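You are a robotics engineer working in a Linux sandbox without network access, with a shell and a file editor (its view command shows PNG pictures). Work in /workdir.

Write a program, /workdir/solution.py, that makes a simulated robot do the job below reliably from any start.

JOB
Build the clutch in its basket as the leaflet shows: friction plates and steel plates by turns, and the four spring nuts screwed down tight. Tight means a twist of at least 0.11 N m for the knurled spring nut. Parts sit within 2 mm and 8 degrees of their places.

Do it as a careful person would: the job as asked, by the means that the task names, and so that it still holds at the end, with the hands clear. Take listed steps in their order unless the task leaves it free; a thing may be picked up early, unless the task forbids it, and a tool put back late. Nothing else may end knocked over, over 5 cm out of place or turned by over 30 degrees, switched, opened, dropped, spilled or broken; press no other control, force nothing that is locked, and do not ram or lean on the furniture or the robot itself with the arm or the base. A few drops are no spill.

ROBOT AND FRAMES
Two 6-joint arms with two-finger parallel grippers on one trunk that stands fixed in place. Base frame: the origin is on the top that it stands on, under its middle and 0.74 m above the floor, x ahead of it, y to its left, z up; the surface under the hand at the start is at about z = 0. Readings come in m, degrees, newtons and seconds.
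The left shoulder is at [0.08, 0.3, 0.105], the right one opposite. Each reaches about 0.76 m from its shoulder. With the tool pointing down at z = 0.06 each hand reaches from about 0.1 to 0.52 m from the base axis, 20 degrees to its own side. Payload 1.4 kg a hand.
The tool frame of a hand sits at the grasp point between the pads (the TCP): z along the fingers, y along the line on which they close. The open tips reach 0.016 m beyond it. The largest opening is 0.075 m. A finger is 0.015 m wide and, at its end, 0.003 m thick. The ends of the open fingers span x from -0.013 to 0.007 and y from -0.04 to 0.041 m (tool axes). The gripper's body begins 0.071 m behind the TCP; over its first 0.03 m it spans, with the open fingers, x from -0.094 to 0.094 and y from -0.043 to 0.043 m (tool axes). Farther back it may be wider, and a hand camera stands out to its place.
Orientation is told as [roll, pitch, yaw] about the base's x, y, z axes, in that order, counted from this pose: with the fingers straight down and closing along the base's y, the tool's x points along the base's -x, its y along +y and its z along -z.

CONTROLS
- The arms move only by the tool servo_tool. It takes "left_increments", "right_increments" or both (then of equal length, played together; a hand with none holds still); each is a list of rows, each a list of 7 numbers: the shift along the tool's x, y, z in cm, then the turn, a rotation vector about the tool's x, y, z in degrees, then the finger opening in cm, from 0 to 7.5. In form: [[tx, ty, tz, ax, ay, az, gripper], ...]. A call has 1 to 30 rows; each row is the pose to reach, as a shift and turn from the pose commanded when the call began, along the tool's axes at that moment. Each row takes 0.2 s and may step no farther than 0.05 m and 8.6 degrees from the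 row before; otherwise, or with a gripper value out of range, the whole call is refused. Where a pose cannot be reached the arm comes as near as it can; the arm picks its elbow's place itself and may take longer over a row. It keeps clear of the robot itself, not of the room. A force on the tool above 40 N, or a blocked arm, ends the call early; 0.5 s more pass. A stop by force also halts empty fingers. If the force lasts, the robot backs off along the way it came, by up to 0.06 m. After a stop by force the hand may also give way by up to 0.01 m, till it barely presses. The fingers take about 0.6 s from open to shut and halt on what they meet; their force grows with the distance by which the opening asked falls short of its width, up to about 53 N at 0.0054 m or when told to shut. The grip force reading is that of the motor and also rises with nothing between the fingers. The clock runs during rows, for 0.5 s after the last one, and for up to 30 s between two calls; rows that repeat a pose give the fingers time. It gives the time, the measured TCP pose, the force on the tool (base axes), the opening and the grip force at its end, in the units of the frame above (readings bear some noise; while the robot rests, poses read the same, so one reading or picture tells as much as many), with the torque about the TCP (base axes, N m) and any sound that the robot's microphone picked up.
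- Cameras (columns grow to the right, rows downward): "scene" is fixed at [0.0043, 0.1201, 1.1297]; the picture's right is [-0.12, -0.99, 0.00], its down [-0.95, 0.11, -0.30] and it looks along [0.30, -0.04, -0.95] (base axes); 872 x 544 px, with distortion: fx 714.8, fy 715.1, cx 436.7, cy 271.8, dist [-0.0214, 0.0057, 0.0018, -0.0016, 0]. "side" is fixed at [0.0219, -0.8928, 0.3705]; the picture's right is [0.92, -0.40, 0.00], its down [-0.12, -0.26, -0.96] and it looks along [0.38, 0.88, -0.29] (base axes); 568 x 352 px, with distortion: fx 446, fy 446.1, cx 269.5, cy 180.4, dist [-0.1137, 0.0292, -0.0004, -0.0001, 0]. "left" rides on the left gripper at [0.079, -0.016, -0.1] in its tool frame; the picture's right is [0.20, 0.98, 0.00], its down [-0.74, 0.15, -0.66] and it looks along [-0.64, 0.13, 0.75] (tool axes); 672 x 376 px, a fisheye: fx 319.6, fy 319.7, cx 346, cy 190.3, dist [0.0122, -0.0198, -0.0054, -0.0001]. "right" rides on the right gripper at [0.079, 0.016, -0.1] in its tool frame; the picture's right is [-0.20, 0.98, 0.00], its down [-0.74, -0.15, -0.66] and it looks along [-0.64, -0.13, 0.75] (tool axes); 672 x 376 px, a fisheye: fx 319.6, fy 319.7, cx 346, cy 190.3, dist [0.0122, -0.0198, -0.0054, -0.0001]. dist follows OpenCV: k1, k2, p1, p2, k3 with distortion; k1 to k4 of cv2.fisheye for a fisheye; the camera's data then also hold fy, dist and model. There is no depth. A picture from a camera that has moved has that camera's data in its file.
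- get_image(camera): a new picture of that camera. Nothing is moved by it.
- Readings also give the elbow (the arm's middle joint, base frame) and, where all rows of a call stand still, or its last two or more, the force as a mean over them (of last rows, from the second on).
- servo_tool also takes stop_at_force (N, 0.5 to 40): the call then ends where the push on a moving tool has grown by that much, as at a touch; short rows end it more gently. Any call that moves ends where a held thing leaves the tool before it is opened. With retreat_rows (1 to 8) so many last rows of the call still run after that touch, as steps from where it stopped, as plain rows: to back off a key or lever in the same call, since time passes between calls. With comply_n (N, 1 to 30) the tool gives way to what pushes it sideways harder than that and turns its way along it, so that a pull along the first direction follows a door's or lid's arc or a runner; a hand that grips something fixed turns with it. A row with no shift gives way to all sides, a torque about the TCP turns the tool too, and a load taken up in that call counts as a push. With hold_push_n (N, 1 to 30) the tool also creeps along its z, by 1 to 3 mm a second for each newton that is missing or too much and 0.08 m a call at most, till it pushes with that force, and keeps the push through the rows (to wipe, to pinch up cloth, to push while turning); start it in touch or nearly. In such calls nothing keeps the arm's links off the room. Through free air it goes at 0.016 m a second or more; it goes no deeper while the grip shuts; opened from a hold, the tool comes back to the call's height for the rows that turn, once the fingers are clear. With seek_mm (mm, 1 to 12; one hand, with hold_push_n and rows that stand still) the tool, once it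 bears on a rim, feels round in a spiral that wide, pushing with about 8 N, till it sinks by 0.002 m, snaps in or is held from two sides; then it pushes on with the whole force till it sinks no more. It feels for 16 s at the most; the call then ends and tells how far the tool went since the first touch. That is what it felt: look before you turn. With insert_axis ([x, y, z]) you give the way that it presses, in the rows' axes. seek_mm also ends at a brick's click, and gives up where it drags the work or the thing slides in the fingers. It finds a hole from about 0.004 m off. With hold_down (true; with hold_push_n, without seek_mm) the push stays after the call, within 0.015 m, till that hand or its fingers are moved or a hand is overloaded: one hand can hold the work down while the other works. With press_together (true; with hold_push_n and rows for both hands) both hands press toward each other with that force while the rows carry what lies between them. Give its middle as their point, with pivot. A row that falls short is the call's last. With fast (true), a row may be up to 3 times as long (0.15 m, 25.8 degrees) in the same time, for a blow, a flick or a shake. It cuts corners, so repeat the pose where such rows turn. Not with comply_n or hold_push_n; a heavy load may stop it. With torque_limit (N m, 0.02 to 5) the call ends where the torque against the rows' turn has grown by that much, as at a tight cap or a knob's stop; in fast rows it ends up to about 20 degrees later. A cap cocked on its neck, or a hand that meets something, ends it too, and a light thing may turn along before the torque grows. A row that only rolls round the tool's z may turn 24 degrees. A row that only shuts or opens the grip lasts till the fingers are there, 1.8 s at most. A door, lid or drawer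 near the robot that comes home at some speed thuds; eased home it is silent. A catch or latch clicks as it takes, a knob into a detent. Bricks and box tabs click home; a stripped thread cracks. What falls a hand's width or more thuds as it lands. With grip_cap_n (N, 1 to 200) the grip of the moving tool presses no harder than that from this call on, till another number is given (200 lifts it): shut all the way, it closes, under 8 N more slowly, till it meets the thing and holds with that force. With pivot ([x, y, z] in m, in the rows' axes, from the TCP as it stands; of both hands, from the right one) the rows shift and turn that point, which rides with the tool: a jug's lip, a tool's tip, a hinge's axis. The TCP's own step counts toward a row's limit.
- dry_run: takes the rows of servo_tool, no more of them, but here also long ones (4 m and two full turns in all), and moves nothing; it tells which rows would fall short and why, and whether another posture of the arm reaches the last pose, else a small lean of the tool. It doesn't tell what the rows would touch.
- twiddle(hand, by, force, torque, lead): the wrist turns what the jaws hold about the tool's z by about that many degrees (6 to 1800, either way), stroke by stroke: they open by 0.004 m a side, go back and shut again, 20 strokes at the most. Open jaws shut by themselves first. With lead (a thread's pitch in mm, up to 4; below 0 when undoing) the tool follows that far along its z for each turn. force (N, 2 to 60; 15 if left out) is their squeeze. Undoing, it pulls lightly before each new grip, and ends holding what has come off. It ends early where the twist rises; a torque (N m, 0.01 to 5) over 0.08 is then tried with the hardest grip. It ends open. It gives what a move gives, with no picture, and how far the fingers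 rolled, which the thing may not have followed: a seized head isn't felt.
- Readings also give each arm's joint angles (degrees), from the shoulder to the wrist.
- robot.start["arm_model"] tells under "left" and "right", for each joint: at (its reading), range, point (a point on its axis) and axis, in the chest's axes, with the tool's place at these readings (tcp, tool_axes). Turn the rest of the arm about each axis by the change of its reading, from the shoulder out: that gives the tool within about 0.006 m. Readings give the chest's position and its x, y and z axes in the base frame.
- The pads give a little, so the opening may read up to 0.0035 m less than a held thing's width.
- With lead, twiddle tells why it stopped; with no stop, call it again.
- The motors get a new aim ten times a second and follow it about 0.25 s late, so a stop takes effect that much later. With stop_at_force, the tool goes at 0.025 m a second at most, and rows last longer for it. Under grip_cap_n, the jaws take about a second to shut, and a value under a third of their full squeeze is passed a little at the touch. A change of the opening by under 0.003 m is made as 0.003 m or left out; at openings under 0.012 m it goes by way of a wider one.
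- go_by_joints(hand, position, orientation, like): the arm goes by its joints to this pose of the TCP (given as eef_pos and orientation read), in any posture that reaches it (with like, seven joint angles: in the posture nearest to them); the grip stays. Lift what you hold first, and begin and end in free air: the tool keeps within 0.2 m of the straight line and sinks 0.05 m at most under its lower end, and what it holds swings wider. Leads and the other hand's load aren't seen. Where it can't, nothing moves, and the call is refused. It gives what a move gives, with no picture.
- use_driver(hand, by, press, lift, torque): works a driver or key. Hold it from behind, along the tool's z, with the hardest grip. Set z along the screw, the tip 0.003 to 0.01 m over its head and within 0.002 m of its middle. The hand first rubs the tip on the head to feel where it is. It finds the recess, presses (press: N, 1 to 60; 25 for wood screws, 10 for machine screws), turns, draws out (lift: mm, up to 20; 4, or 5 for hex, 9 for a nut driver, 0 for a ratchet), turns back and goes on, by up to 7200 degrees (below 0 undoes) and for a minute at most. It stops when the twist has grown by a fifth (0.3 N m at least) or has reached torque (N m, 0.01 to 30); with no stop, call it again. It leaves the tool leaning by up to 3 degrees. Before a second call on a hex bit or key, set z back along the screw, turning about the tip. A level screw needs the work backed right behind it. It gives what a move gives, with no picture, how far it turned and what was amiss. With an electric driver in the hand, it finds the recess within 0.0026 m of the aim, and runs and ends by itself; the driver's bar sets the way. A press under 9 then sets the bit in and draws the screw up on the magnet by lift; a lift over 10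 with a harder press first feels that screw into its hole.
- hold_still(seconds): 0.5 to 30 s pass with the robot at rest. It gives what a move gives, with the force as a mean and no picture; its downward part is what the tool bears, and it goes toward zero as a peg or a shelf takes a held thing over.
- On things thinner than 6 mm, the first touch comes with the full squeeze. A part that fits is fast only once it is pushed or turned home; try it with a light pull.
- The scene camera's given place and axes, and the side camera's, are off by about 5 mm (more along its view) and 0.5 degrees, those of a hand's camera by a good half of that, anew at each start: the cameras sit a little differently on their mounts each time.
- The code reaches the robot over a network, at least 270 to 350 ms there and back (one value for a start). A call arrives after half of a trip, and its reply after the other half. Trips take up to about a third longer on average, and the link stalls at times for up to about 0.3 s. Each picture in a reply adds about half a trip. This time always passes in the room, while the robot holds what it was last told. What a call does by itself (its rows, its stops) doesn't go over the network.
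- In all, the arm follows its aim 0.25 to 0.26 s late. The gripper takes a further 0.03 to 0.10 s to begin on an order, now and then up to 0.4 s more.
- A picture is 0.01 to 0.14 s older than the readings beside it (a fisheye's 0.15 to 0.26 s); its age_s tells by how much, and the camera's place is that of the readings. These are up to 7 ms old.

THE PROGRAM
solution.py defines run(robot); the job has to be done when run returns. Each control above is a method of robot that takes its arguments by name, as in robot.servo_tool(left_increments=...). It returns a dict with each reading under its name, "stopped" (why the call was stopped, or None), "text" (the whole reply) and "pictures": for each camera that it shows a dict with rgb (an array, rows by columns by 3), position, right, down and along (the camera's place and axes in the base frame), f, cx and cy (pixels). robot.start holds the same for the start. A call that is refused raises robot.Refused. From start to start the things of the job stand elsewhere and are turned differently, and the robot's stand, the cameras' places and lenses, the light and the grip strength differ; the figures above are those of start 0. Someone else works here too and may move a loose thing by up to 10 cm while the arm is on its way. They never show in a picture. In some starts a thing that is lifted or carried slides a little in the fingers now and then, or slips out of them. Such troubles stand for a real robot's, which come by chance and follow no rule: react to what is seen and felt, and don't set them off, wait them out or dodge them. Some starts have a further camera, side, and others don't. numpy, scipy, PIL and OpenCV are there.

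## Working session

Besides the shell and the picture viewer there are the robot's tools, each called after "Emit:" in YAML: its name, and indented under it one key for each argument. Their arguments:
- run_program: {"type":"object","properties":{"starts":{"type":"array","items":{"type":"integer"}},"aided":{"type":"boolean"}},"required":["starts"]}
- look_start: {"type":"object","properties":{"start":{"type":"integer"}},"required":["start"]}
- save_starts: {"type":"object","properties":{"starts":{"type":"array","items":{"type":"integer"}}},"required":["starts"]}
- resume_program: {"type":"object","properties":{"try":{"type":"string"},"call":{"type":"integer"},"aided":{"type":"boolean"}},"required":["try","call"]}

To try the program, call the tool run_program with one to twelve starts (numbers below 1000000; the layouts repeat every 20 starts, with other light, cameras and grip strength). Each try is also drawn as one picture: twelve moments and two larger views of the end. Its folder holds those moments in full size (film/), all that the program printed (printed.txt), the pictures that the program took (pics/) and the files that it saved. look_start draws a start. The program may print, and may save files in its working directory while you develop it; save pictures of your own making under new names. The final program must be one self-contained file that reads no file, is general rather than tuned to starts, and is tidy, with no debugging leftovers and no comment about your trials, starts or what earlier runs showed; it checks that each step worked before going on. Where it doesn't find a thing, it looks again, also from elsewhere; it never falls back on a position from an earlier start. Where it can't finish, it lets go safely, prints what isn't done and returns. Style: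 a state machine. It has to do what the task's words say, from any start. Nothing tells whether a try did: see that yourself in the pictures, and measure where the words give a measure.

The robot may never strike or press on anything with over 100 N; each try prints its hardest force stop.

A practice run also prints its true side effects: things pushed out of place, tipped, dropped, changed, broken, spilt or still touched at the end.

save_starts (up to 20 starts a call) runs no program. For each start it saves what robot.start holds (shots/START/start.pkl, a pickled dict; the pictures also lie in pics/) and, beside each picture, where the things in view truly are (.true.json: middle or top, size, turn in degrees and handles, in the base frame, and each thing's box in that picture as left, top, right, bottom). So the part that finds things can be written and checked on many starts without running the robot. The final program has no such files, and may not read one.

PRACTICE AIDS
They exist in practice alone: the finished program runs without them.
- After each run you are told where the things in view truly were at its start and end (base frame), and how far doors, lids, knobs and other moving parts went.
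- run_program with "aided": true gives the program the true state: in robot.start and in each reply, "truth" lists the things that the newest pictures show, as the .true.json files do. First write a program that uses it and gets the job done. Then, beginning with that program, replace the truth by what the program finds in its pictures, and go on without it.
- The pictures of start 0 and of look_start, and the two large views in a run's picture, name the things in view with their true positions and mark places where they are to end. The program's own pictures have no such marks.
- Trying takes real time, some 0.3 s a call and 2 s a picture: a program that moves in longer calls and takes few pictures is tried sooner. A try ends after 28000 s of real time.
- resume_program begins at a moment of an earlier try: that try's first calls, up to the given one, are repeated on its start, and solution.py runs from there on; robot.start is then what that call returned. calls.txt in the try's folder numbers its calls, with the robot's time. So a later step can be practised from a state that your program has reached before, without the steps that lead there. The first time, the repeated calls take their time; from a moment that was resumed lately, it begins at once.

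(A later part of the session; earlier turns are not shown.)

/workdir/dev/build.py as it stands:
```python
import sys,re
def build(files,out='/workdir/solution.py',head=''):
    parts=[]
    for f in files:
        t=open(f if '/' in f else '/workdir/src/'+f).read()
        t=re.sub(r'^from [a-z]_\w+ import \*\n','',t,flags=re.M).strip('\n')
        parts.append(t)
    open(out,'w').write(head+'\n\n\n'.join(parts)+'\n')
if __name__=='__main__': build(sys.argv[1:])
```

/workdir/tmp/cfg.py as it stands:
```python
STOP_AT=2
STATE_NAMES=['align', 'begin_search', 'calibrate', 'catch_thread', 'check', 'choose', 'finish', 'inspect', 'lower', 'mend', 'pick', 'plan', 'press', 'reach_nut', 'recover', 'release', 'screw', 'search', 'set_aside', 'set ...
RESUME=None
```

View /workdir/tmp/a.png

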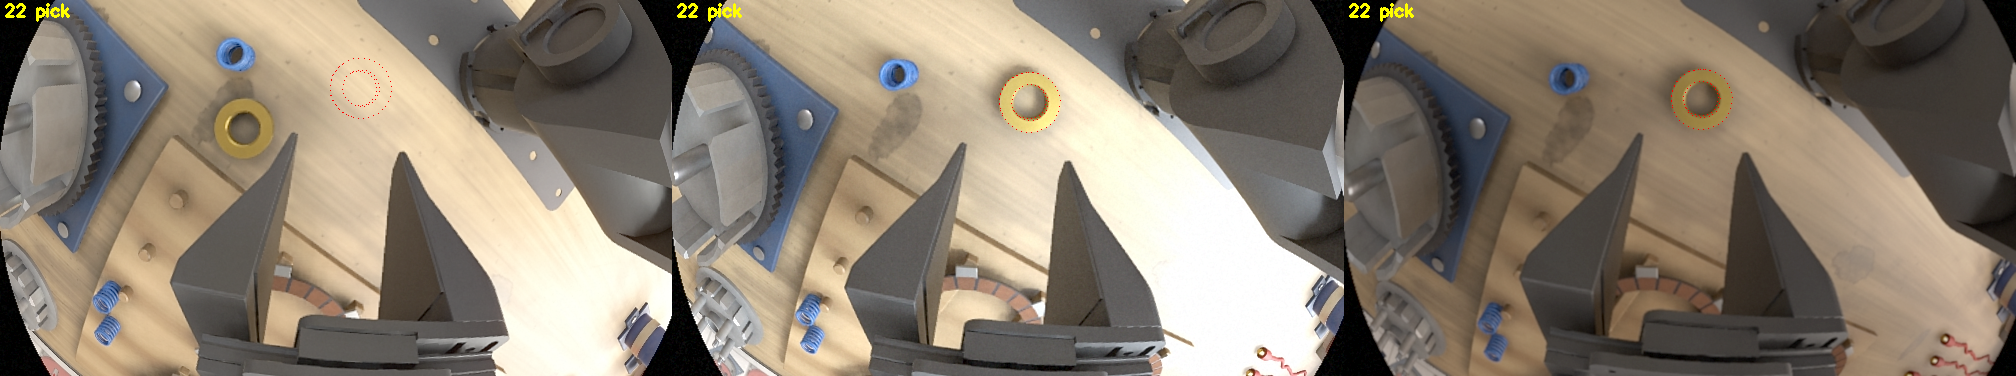

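```bash
cd /workdir && ls src dev && wc -l src/* && cat dev/mk.py && ls -t | head -20
```

```text
dev:
build.py
cal.pkl
cal1.py
cal2.py
ds.py
fing0.py
fing1.py
fing2.pkl
fing2.py
geo1.py
geo2.py
geofit.py
kin.py
lib0.py
mk.py
mont.py
obs1.py
obs_003_start0.pkl
obs_004_start5.pkl
obs_005_start5.pkl
par.pkl
shapes0.py
show.py
small.py
st.py
trace.py
tsmall.py
v0.py
x1.py
x2.py
x3.py
x4.py

src:
a_geom.py
b_shape.py
c_view.py
d_hand.py
d_kin.py
e_arm.py
f_calib.py
g_world.py
h_scene.py
i_close.py
i_learn.py
j_plan.py
k_clutch.py
k_hand.py
l_job.py
    90 src/a_geom.py
   275 src/b_shape.py
   186 src/c_view.py
    58 src/d_hand.py
    66 src/d_kin.py
   132 src/e_arm.py
    27 src/f_calib.py
    90 src/g_world.py
   152 src/h_scene.py
   147 src/i_close.py
    90 src/i_learn.py
   157 src/j_plan.py
   100 src/k_clutch.py
   227 src/k_hand.py
   597 src/l_job.py
  2394 total
"""mk.py [stop=N] [resume=RUN:call] [exp=file] | final"""
import sys,glob,os,re,pickle,base64; sys.path.insert(0,'/workdir/dev')
from build import build
files=sorted(os.path.basename(f) for f in glob.glob('/workdir/src/?_*.py'))
o=dict(a.split('=') for a in sys.argv[1:] if '=' in a)
head=open('/workdir/src/head.txt').read() if os.path.exists('/workdir/src/head.txt') else ''
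if 'final' in sys.argv: build(files,head=head); sys.exit()
src=''.join(open('/workdir/src/'+f).read() for f in files if f>='l')
names=sorted(set(re.findall(r'(?:return|else|state =|state=|or) self\.(\w+)\b(?![(.\[])',src))&set(re.findall(r'def (\w+)\(self\):',src))-set(re.findall(r'@property\n\s+def (\w+)',src)))
res=None
if 'resume' in o:
    run,call=o['resume'].split(':'); S=pickle.load(open(glob.glob(f'/workdir/runs/{run}*/trace.pkl')[0],'rb'))['states']
    s=next(s for s in S if s[0]==int(call) and s[1]==o.get('state',s[1])); res=(s[0],o.get('goto',s[1]),base64.b64encode(s[3]).decode()); print('resume at',s[:3])
open('/workdir/tmp/cfg.py','w').write(f"STOP_AT={o.get('stop',99)}\nSTATE_NAMES={names}\nRESUME={res!r}\n"+(open(o['exp']).read() if 'exp' in o else ''))
build(files+['/workdir/tmp/cfg.py','/workdir/dev/trace.py']); print(names)
tmp
runs
solution.py
shots
dev
src
pics
start0
```

```bash
cd /workdir && python3 dev/mk.py && cat src/l_job.py
```

```text
['align', 'begin_search', 'calibrate', 'catch_thread', 'check', 'choose', 'finish', 'inspect', 'lower', 'mend', 'pick', 'plan', 'press', 'reach_nut', 'recover', 'release', 'screw', 'search', 'set_aside', 'set_out', 'study_load', 'survey', 'turn_over']
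from k_hand import *


# ---------------------------------------------------------------- the job

TIGHT = 0.15, 0.18  # N m: the twist that ends a nut's run, and the twist that confirms it
CLUTCH_TOP = 118.0
PATIENCE = 16  # setbacks with one part before giving up
LOOKOUTS = np.array([[x, side * y, 10.0] for side in (1, -1) for x, y in ((150, 120), (240, 400), (400, 160), (440, 400), (560, 130))])


class Job:
    """Each state is a method that returns the next one."""

    def __init__(self, robot):
        self.robot, self.things = robot, []
        self.hands = [Hand(robot, side, self.things) for side in ("left", "right")]
        self.things.append(stands(self.hands))
        self.grips, self.correction = all_grips(), np.eye(4)
        self.clutch, self.hand, self.calibrated = None, self.hands[0], False
        self.begin_step()

    def begin_step(self):
        self.part = self.move = None
        self.banned, self.snags, self.blanks = [], [], []  # grasps tried, places of trouble, places found empty
        self.lookouts, self.setbacks, self.turned, self.tight = [], 0, 0.0, False

    def run(self, state):
        while state and self.setbacks <= PATIENCE:
            state = self.attempt(state)
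        if state:
            self.attempt(self.give_up)

    def attempt(self, state):
        try:
            return state()
        except Exception as trouble:
            print(f"{state.__name__}: {trouble}")
            self.setbacks += 1
            return self.recover

    @property
    def step(self):
        return self.clutch.step

    @property
    def built(self):
        return [self.clutch.basket] + self.clutch.parts

    def seat(self):
        return self.clutch.seat(self.step)

    def of_kind(self, *kinds):
        return [thing for thing in self.things if thing.kind in kinds]

    def loose(self, *kinds):
        return [thing for thing in self.of_kind(*kinds) if thing not in self.built]

    def around_part(self):
        return [thing for thing in self.things if thing is not self.part]

    def use(self, hand):
        if hand is not self.hand:
            self.hand.park()
            self.hand = hand

    def look(self, target, unlike=(), farther=0):
        """A picture of a point from the hand at work, or else from the other one."""
        for hand in sorted(self.hands, key=lambda hand: hand is not self.hand):
            self.use(hand)
            hand.grip = OPEN
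            view = hand.look(target, unlike, farther=farther)
            if view:
                return view
        raise Trouble(f"neither hand can look at {target.round()}")

    def fixtures(self):
        """What cannot be mistaken for a loose small part, as its place is known."""
        return self.built + self.loose(LEAFLET, *LARGE)

    # ------------------------------------------------------------ finding things

    def overview(self):
        for hand in self.hands:
            hand.park()
        view = View(self.robot.get_image(camera="scene")["pictures"]["scene"])
        view.pose = view.pose @ self.correction
        return Scene(view, self.hands)

    def change_bays(self):
        """The arms are to wait elsewhere, so that they hide other parts of the bench."""
        for hand in self.hands:
            hand.bays.reverse()
            hand.parked = False

    def lay_out(self, scene):
        """Finds everything afresh in the scene camera's picture."""
        leaflet = scene.leaflet()
        if leaflet:
            scene.strike_thing(leaflet)
        baskets = scene.large(BASKET, 1)
        if not leaflet or not baskets:
            raise Trouble("the leaflet or the basket is not to be seen")
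        self.clutch = Clutch(baskets[0])
        self.things[1:] = [leaflet] + baskets
        self.find_loose(scene, LARGE + SMALL)

    def find_loose(self, scene, kinds):
        """Brings the loose parts of these kinds up to date; those that have not stirred keep what is known of them."""
        for thing in self.of_kind(BASKET, LEAFLET, *LARGE, *SMALL):
            if thing in self.built or thing.kind not in kinds and thing.kind not in SMALL:
                scene.strike_thing(thing)
        for kind in sorted(kinds, key=lambda kind: kind in SMALL and 1 + (kind is not self.step.kind)):
            known = self.loose(kind)
            self.things[:] = [thing for thing in self.things if thing not in known]
            count = kind.count - len(self.of_kind(kind))
            blanks, limit = (self.blanks, 10) if kind is self.step.kind else ([], 7)
            for thing in scene.large(kind, count) if kind in LARGE else scene.small(kind, count, self.clutch.basket.at, blanks, limit):
                self.things.append(next((old for old in known if old.close and norm((old.seen - thing.seen)[:2]) < 3), thing))
        for side, kind in ((1, FRICTION), (-1, STEEL)):
            if self.loose(kind) and not self.of_kind(TRAYS[side]):
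                pose = scene.tray(side, self.loose(kind))
                self.things += [Thing(TRAYS[side], pose), Thing(FITTINGS[side], pose)]

    def set_out(self):
        """Clears the scene camera's view and finds the things."""
        for hand in self.hands:
            if hand.command is None:
                hand.rejoin()
                hand.straight(shifted(hand.pose(), 50 * Z), rest=0)
        self.scene = self.overview()
        self.lay_out(self.scene)
        return self.calibrate

    def calibrate(self):
        """Each hand looks at the large parts in several postures, to learn where it truly is."""
        calibration = Calibration(self.hands)
        marks = self.of_kind(BASKET, HUB, *PLATES)
        for hand in self.hands:
            near = sorted(self.loose(PRESSURE, *PLATES), key=lambda thing: norm(thing.at - hand.chain.base))[:4]
            targets = [thing.at for thing in near] + [thing.at + 33 * Z for thing in self.of_kind(BASKET) * 4 + self.loose(HUB)]
            wishes = [(0, -70), (12, 70), (0, 0), (25, -35), (0, -70), (25, 0), (0, 70), (0, 0), (25, 0)]
            views = []
            for target, (lean, roll), hand.grip in zip(targets, wishes, [75, 40, 15, 55] + [75] * 5):
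                views.append(hand.look(target, wish=(lean, roll * hand.sign), farther=20))
            hand.park()
            views = [view for view in views if view]
            calibration.fit_mount(hand, views[:6])
            for view in views:
                calibration.study(view, marks)
            if len(calibration.sightings[hand]) < 7:
                raise Trouble(f"the {hand.side} hand's camera made out too little")
        calibration.solve()
        places = [calibration.place(thing) for thing in calibration.places]
        self.correction = self.correction @ self.scene.realigned([thing.seen for thing in calibration.places],
                                                                 [T[:3, 3] for T in places])
        basket = calibration.place(self.clutch.basket)
        self.lay_out(self.overview())
        self.clutch.basket.pose = basket
        for hand in self.hands:
            hand.margin = 14.0
        self.calibrated = True
        return self.choose

    def survey(self):
        self.part = None
        self.find_loose(self.overview(), LARGE + SMALL)
        return self.choose

    def reach_cost(self, point, hand):
        distance = norm((point - hand.chain.base)[:2])
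        return max(distance - 280, 2.5 * (230 - distance), 0)

    def choose(self):
        """Picks the handiest loose part of the kind that is due."""
        def effort(part, hand):
            snags = sum(norm(at - part.at) < 20 for at in self.snags)
            return self.reach_cost(part.at, hand) + 200 * snags + 40 * max(part.doubt - 4, 0)

        pairs = [(part, hand) for part in self.loose(self.step.kind) for hand in self.hands]
        if not pairs:
            return self.search if self.lookouts else self.begin_search
        self.part, hand = min(pairs, key=lambda pair: effort(*pair))
        self.use(hand)
        return self.inspect

    def begin_search(self):
        """Lists the places to look over for a part that the scene camera does not show, the likeliest first."""
        middle = self.clutch.basket.at
        inside = carry(self.clutch.basket.pose, np.r_[[70 * Z], np.c_[around(80, 45, 4), np.full(4, 20)]])
        spots = list(LOOKOUTS) + list(inside) * (self.step.kind in SMALL)
        self.lookouts = sorted(spots, key=lambda spot: norm((spot - self.snags[0])[:2]) if self.snags else -norm(spot - middle))
        self.setbacks += 2
        self.change_bays()
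        return self.survey

    def search(self):
        """A hand's camera looks over one more place: the clutch from close by, the bench from high up."""
        kind, spot = self.step.kind, self.lookouts.pop(0)
        self.use(min(self.hands, key=lambda hand: self.reach_cost(spot, hand) + 80 * (hand is not self.hand)))
        if spot[2] > 15:
            views = [self.look(spot)]
            found = measure_small(kind, spot, views + [self.look(spot, views)], self.fixtures(), 65)
            self.things += [Thing(kind, found.pose)] * bool(found.score > 0.3)
        else:
            self.find_loose(Scene(self.look(spot, farther=120), self.hands), [kind])
        if not self.lookouts:
            self.blanks = []
        return self.choose

    def inspect(self):
        """Measures the part from close by, with its small neighbours."""
        part, kind = self.part, self.part.kind
        views, found = [], Fit(part.pose)
        while len(views) < (3 if kind in LARGE else 4) and found.score < GOOD:
            if kind in LARGE:
                views.append(self.look(part.at + kind.hull[:, 2].mean() * Z, views, 15))
                rises = (-4, 4) if len(views) == 1 else (-16, -6, 4, 14)
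                tilts = (0, 8, 16, 26) if len(views) > 1 else (0, 8, 16) if kind is PRESSURE else (0,)
                turns = np.arange(0, kind.period / DEG, 5 if len(tilts) == 1 else 10)
                found = measure_large(kind, varied(part.pose, rises, turns, tilts), views[-1], 4 + 8 * len(views))
            else:
                views.append(self.look(part.at, views))
                found = measure_small(kind, part.at, views, self.fixtures())
        if found.score < 0.3:
            print(f"inspect: no {kind.name} at {part.at.round()}")
            self.blanks.append(part.at)
            self.snags.append(part.at)
            self.things.remove(part)
            self.part, self.setbacks = None, self.setbacks + 0.4
            return self.choose if self.lookouts and self.loose(kind) else self.survey
        self.note(part, found)
        self.lookouts = []
        for thing in self.loose(*SMALL) if kind in SMALL else []:
            if thing is not part and norm(thing.at - part.at) < 60:
                found = measure_small(thing.kind, thing.at, views, self.fixtures(), 8)
                if norm(found.pose[:3, 3] - part.at) > 10:
                    self.note(thing, found)
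        return self.plan

    def note(self, thing, found):
        if found.score >= 0.3:
            pose = found.pose
            if thing.kind in SMALL:
                turned_over = thing.kind is not PIN and pose[:3, 2] @ thing.pose[:3, 2] < 0  # both ends look alike
                pose = resting(thing.kind, pose @ FLIP if turned_over else pose, self.of_kind(*TRAYS.values()))
            thing.pose, thing.close = pose, True

    # ------------------------------------------------------------ fetching a part

    def free_spot(self):
        """A bare place on the bench that both hands reach."""
        spots = np.array([[x, y, 6.0] for x in range(135, 211, 15) for y in range(-150, 151, 15)])
        room = gaps(self.around_part(), spots[:, None], 60)[1:].min(0, initial=60)
        return spots[np.argmax(room - 0.05 * np.abs(spots[:, 1]) + 0.05 * spots[:, 0])] * [1, 1, 0]

    def best_move(self):
        """The move that takes the part to its place, or else to where a better grasp can be had."""
        part, step, kind = self.part, self.step, self.part.kind
        things, turns = self.around_part(), turns_of(kind)
        goals = (self.seat() @ level(z=step.drops)[:, None] @ turns).reshape(-1, 4, 4)
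        costs = np.repeat((step.drops - step.drops.min()) * step.drop_cost, len(turns))
        move = plan_move(self.hands, part, self.grips[kind], things, goals, costs, self.seat()[2, 3] + step.entry + 14,
                         60 if kind is PIN else 42, self.banned, 45 * DEG * (kind is NUT))
        leeway, detour = {SPRING: 24, PIN: 0}.get(kind, 36), 2 + 2 * self.setbacks
        standing, lying = np.arange(-leeway, leeway + 1, 12), np.add.outer([-90, 90], np.arange(-20, 21, 10)).ravel()
        self.final = kind in LARGE or move.cost <= detour + 1
        for tips in () if self.final else (standing, lying, standing + 180):
            poses = np.array([shifted(T, Z * (0.5 - carry(T, kind.hull)[:, 2].min())) for T in frame(about(Y, tips * DEG))])
            goals = (level(*self.free_spot()) @ turns @ poses[:, None]).reshape(-1, 4, 4)
            costs = np.repeat((wrap(tips, 90) / max(leeway, 24)) ** 2, len(turns)) + detour
            aside = plan_move(self.hands, part, self.grips[kind], things, goals, costs, 0, 50, self.banned)
            if np.isfinite(min(aside.cost, move.cost)):
                self.final = move.cost <= aside.cost
                return move if self.final else aside
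        return move

    def plan(self):
        """Finds a grasp and a move, and has the robot check that the arm keeps clear of itself in them."""
        margin = 4 / (1 + self.setbacks / 3)
        for _ in range(20):
            move = self.best_move()
            if not np.isfinite(move.cost):
                for hand in self.hands:
                    hand.barred = []
                break
            self.move, hand, tool = move, move.arm, move.pick @ move.grip
            self.use(hand)
            start, lifted = hand.above(tool)
            if hand.reaches(tool, start, between(tool, lifted, 0.4), lifted, margin=margin) and hand.reaches(move.goal @ move.grip):
                return self.pick
        raise Trouble(f"no way to grasp the {self.part.kind.name}")

    def pick(self):
        """Looks once more from just above the part, takes it and lifts it."""
        hand, move, part, kind = self.hand, self.move, self.part, self.part.kind
        hand.grip = min(OPEN, move.width + 2 * move.gap)
        hand.travel(hand.above(move.pick @ move.grip)[0])
        others = hiders(thing for thing in self.fixtures() if thing is not part and norm(thing.at - part.at) < 150)
        if kind in LARGE:
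            found = measure_large(kind, varied(move.pick, turns=(-10, -5, 0, 5, 10)), hand.snap(), 6, others)
        else:
            found = measure_large(kind, [move.pick], hand.snap(), 6, others, [3, 3, 0.3, 0.02, 0.02, 0.01])
        if found.score < 0.3:
            raise Trouble(f"the {kind.name} is not where it was")
        move.pick = found.pose
        self.banned.append(move.pick @ move.grip)
        hand.straight(move.pick @ move.grip @ frame(p=-18 * Z), pace=0.4)
        hand.arrive(move.pick @ move.grip)
        if not hand.squeeze(move.width):
            raise Trouble(f"the fingers missed the {kind.name}")
        hand.take(part, move.pick)
        if kind in SMALL:
            hand.held[1, 3] = inv(move.grip)[1, 3]
        self.grasped, self.lifted, self.retries = hand.held, hand.above(hand.pose())[1], 0
        hand.straight(self.lifted, pace=0.25)
        return self.study_load

    def mind_load(self):
        if not self.hand.holds(self.move.width):
            raise Trouble(f"the {self.part.kind.name} slipped out")

    def measure_load(self, view):
        """Finds how the part sits in the fingers; it may have slid or swung between them."""
        hand, kind = self.hand, self.part.kind
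        tool, pinch = hand.pose(), frame(p=(TIP - 4) * Z)
        if kind in LARGE:
            held, slides, radius, spread = hand.held, [0], 6, LOOSE / 2
        else:
            held, slides, radius, spread = self.grasped, np.arange(-6, 6.1, 1.5), 0, [1, 0.5, 0.6, 0.02, 0.05, 0.001]
        rolls, yaws = ((-5, 0, 5), (-5, -2.5, 0, 2.5, 5)) if kind in PLATES else ((0,), (0,))
        swings = np.array([[roll, pitch, yaw] for roll in rolls for pitch in range(-20, 21, 5) for yaw in yaws]) * DEG
        slid, swung = tool @ frame(p=np.outer(slides, X)), pinch @ frame(rotation(swings)) @ inv(pinch)
        found = measure_large(kind, slid @ held, view, radius, (), spread)
        other = measure_large(kind, (slid[:, None] @ swung @ held).reshape(-1, 4, 4), view, radius, (), spread)
        found = other if other.score > found.score + 0.05 else found
        if found.score < 0.25:
            raise Trouble(f"the {kind.name} is not to be made out in the fingers")
        hand.held = inv(tool) @ found.pose

    def study_load(self):
        """Sees how a small part sits in the fingers while there is plain wood behind it."""
        self.mind_load()
        if self.part.kind in SMALL:
            self.measure_load(self.hand.snap())
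            self.grasped = self.hand.held
        return self.align if self.final else self.set_aside

    def put_down(self, pose):
        hand, part = self.hand, self.part
        hand.travel(hand.eased(shifted(pose @ inv(hand.held), 25 * Z)))
        hand.arrive(pose @ inv(hand.held))
        hand.let_go(min(OPEN, self.move.width + 2 * self.move.gap))
        if part.kind in SMALL:
            part.pose, part.close = shifted(part.pose, Z * max(10 - part.at[2], -5)), False

    def set_aside(self):
        """Puts the part down on a bare place, to take it anew."""
        self.put_down(self.move.goal)
        self.banned = []
        self.setbacks += 1
        return self.inspect

    # ------------------------------------------------------------ putting a part in

    def lowest_drop(self, turn):
        """The least height over its seat at which the fingers have room to let the part go."""
        heights = (inv(self.seat()) @ self.move.goal)[2, 3] + np.arange(0, 9, 0.5)
        tools = self.seat() @ level(z=heights) @ turn @ inv(self.hand.held)
        fingers = carry(tools, hand_points(self.move.width + 4)[0])
        return heights[gaps(self.built, fingers, 2.0 if self.part.kind in PLATES else 0.5).min(0).argmax()]

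    def align(self):
        """Brings the part just over its place, by pictures that show both."""
        hand, step, kind = self.hand, self.step, self.part.kind
        turn = level(yaw=yaw_of(inv(self.seat()) @ self.move.goal))
        hand.travel(self.seat() @ level(z=step.entry + 16) @ turn @ inv(hand.held))
        for attempt in range(6):
            self.mind_load()
            view = hand.snap()
            if kind in LARGE or attempt < 3 and kind is not PIN:  # the dark pin is lost against the bearing
                self.measure_load(view)
            self.target = self.clutch.register(view, [(kind.shape, hand.pose() @ hand.held)]) @ self.seat() @ turn
            self.drop = self.lowest_drop(turn)
            over = max(step.entry + 4, self.drop)
            foot = carry(hand.held, Z[None] * kind.hull[:, 2].min())[0]
            miss = to_twist(inv(self.target @ level(z=over)) @ hand.pose() @ hand.held)
            aside = carry(inv(self.target) @ hand.pose(), foot[None])[0, :2]
            worst = max(norm(aside) / step.tolerance, abs(miss[2]) / 2.5, norm(miss[3:5]) / (2.5 * DEG), abs(miss[5]) / DEG * (kind in LARGE))
            if attempt and worst < 0.8 + 0.2 * attempt:
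                return self.lower
            hand.settle(self.target @ level(z=over) @ inv(hand.held), foot, 0.7 * step.tolerance)
        raise Trouble(f"the {kind.name} could not be lined up")

    def lower(self):
        """Lowers the part into its place and lets go."""
        hand, step, kind = self.hand, self.step, self.part.kind
        if self.drop < step.entry - 3.5:
            trial = max(step.entry - 7, self.drop - 2.5)
            if not hand.sink(self.target @ level(z=trial) @ inv(hand.held), step.entry - 2 - trial):
                raise Trouble(f"the {kind.name} does not go in")
        if kind is NUT:
            return self.catch_thread
        goal = self.target @ level(z=self.drop) @ inv(hand.held)
        if hand.pose()[2, 3] > goal[2, 3] + 1 and not hand.sink(goal, 4):
            if self.drop + hand.pose()[2, 3] - goal[2, 3] > step.entry - min(step.entry / 2, 12):
                raise Trouble(f"the {kind.name} does not go in")
            hand.straight(hand.pose(), free=False)
        self.mind_load()
        return self.release

    def release(self):
        self.hand.let_go(self.move.width + 4, CLUTCH_TOP)
        self.part.pose, self.part.close = self.seat() @ level(z=THREAD * (self.part.kind is NUT)), True
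        return self.reach_nut if self.part.kind is NUT else self.check

    def sight_nut(self, slack=1.2):
        """The seat of the nut in the hand's frame, and the nut's height over it."""
        seat, found = self.clutch.find_due(self.hand.snap())
        height = (inv(seat) @ found.pose)[2, 3]
        if found.score < 0.25 or height > THREAD + slack:
            raise Trouble("the nut is not on its stud")
        return seat, height

    def catch_thread(self):
        """Presses the nut on its stud and gives it a first turn, so that it stays when let go."""
        hand, grip = self.hand, inv(self.hand.held)
        centre = self.target @ level(z=THREAD)
        hand.straight(shifted(centre @ grip, -3 * Z), pace=0.07, free=False)
        self.sight_nut(3)
        room = stroke_room(hand, centre, grip, self.around_part(), 120)[0][0]
        hand.twist(centre @ level(yaw=-np.arange(max(room, 1) + 1) * 5 * DEG), grip, TIGHT[0])
        self.turned = 0.0
        return self.release

    def reach_nut(self):
        """Sets the open fingers round the nut where they can turn it farthest."""
        hand = self.hand
        self.stroke = plan_stroke(hand, self.seat() @ level(z=2), self.around_part())
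        if len(self.stroke[1]) < 4:
            raise Trouble("the nut cannot be turned")
        hand.grip, self.stops = NUT_OPENING, 0
        hand.travel(hand.eased(self.seat() @ level(z=THREAD + 20) @ self.stroke[0]))
        return self.screw

    def screw(self):
        """One stroke. The nut also draws the hub round, until the studs are on the base's diagonals."""
        hand, (grip, angles) = self.hand, self.stroke
        seat, height = self.sight_nut()
        if self.turned > 10 * 360 * DEG or height < 0.5 and self.turned < 2.5 * 360 * DEG:
            self.part.pose = self.seat() @ level(z=height)
            return self.turn_over
        if self.stops > 2:
            self.setbacks += 3
            raise Trouble("the nut does not come down tight")
        hand.arrive(seat @ level(z=height) @ grip, 2.2)
        if not hand.squeeze(2 * NUT.radius):
            raise Trouble("the fingers missed the nut")
        astray = self.clutch.twist * (abs(self.clutch.twist) > 2.5 * DEG and height < THREAD - 1)
        swing = level(yaw=np.linspace(0, -np.clip(2 * astray, -9 * DEG, 9 * DEG), len(angles)))
        seats = seat @ inv(self.step.seat) @ swing @ self.step.seat @ level(z=height)
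        reached, stopped = hand.twist(seats @ level(yaw=angles), grip, TIGHT[self.stops > 0])
        self.turned, self.stops = self.turned - angles[reached], self.stops + 1 if stopped else 0
        if self.stops >= 2 and height < 1.5:
            self.tight = True
            hand.let_go(NUT_OPENING, CLUTCH_TOP)
            return self.check
        hand.set_grip(NUT_OPENING, 5)
        hand.go(seats[reached] @ level(yaw=angles[reached::-1]) @ grip)
        return self.screw

    def check(self):
        """Looks whether the part sits in its place."""
        kind, views, sightings = self.part.kind, [], []
        for least in (0.5, 0.45, 0.4) if kind in LARGE else (0.3,) * 3:
            views.append(self.look(self.seat()[:3, 3], views))
            seat, found = self.clutch.find_due(views[-1])
            miss = to_twist(inv(seat) @ found.pose)
            least = max([least - 0.02 * self.setbacks, 0.3] + [other.score - 0.1 for other in sightings if kind in LARGE])
            if found.score > least and norm(miss[:2]) < 2 and norm(miss[3:5]) < 2.5 * DEG:
                if self.tight if kind is NUT else abs(miss[2]) < 2:
                    self.clutch.add(self.part)
                    self.begin_step()
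                    return self.survey if len(self.clutch.parts) < len(STEPS) else self.finish
                if kind is NUT and miss[2] < THREAD + 1.2:
                    self.setbacks += 1
                    self.use(self.move.arm)
                    return self.reach_nut
            sightings.append(Fit(self.seat() @ inv(seat) @ found.pose, found.score))
        if kind in SMALL:
            sightings.append(measure_small(kind, self.seat()[:3, 3], views, self.fixtures(), 60))
        self.astray = max(sightings, key=lambda found: found.score)
        return self.mend

    # ------------------------------------------------------------ troubles and the end

    def mend(self):
        """A plate that hangs is pressed home; any other part that has gone astray is taken again."""
        self.setbacks += 1
        if self.astray.score < 0.3:
            self.things.remove(self.part)
            self.snags.append(self.clutch.basket.at)
            return self.survey
        self.part.pose, self.part.close, self.tight = self.astray.pose, True, False
        off = self.part.at - self.seat()[:3, 3]
        return self.press if self.part.kind in PLATES and norm(off[:2]) < 6 and self.setbacks % 4 else self.plan

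    def turn_over(self):
        """A nut that slides on its stud without taking the thread is taken off, to go on by its other end."""
        self.hand.let_go(NUT_OPENING, CLUTCH_TOP)
        self.part.pose, self.part.sided = self.part.pose @ FLIP, True
        self.setbacks += 1
        return self.plan

    def press(self):
        """The shut fingers bear on a plate's highest side, draw it toward its place and push it down."""
        plate, kind = self.part, self.part.kind
        spots = level(yaw=np.arange(0, 360, 10) * DEG) @ level(47.8, 0, kind.hull[:, 2].max())
        fingers = [level(yaw=side * np.pi / 2) @ frame(about(Y, lean * DEG) @ DOWN) @ frame(p=-TIP * Z)
                   for side in (1, -1) for lean in (-15, 0, 15)]

        def tools(pose):
            tips = pose @ spots
            return level(*tips[:, :3, 3].T, yaw_of(tips))[:, None] @ fingers

        heights, poses = (plate.pose @ spots)[:, 2, 3], tools(plate.pose)
        costs = crowding(self.around_part(), shifted(poses, -3 * Z).reshape(-1, 4, 4), (0,), -1, 3).reshape(poses.shape[:2])
        costs = np.array([0.3 * costs + awkwardness(hand, poses, 30) + (heights.max() - heights)[:, None] for hand in self.hands])
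        if not np.isfinite(costs.min()):
            return self.plan
        arm, spot, finger = np.unravel_index(costs.argmin(), costs.shape)
        self.use(self.hands[arm])
        hand = self.hand
        hand.grip = 0
        hand.travel(shifted(poses[spot, finger], 25 * Z))
        offset = self.clutch.register(hand.snap(), [(kind.shape, plate.pose)])
        pose, seat = offset @ plate.pose, offset @ self.seat()
        home = seat @ level(yaw=yaw_of(inv(seat) @ pose) - wrap(yaw_of(inv(seat) @ pose), kind.period)) @ spots[spot]
        draw = (1.5 * (home - pose @ spots[spot])[:3, 3] + 2.5 * home[:3, 0]) * [1, 1, 0]
        touch = shifted(tools(pose)[spot, finger], -0.4 * draw)
        hand.arrive(shifted(touch, 4 * Z))
        hand.go(shifted(touch, [-3 * Z, draw - 4 * Z, draw - 8 * Z]), pace=0.05, free=False)
        hand.circle(shifted(touch, 0.7 * draw - 9 * Z), 2.5)
        hand.let_go(0, CLUTCH_TOP)
        return self.check

    def free_hands(self):
        """Lets go of whatever is not safely held, and lifts the hands clear."""
        for hand in self.hands:
            if hand.load and hand.holds(self.move.width):
                hand.straight(hand.above(hand.pose())[1], pace=0.25)
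            elif not hand.parked and hand.command is not None:
                hand.let_go(hand.grip or hand.width + 6, CLUTCH_TOP)
            if not hand.sure:
                hand.rejoin()

    def recover(self):
        """Gets the hands free and takes the step up again."""
        self.free_hands()
        if not self.calibrated:
            self.change_bays()
            return self.set_out
        if self.hand.load:
            self.retries += 1
            if self.retries < 3:
                self.hand.travel(self.lifted)
                return self.study_load
            self.put_down(self.move.pick)
        if self.part is None:
            return self.survey
        off = self.part.at - self.clutch.basket.at
        if self.move and norm(off[:2]) < 100 and off[2] > 30:
            self.part.pose, self.part.close = self.seat(), True
            return self.check
        self.snags.insert(0, self.part.at)
        self.part.close = False
        return self.survey

    def give_up(self):
        """Puts back what is held, takes the hands away and tells what is left."""
        done = len(self.clutch.parts) if self.clutch else 0
        print("Not done:", ", ".join(step.kind.name for step in STEPS[done:]))
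        self.free_hands()
        if self.hand.load:
            self.put_down(self.move.pick)
        for hand in self.hands:
            hand.park()

    def finish(self):
        for hand in self.hands:
            hand.park()
        print("The clutch is built and its four nuts are tight.")


def run(robot):
    job = Job(robot)
    job.run(job.set_out)
```

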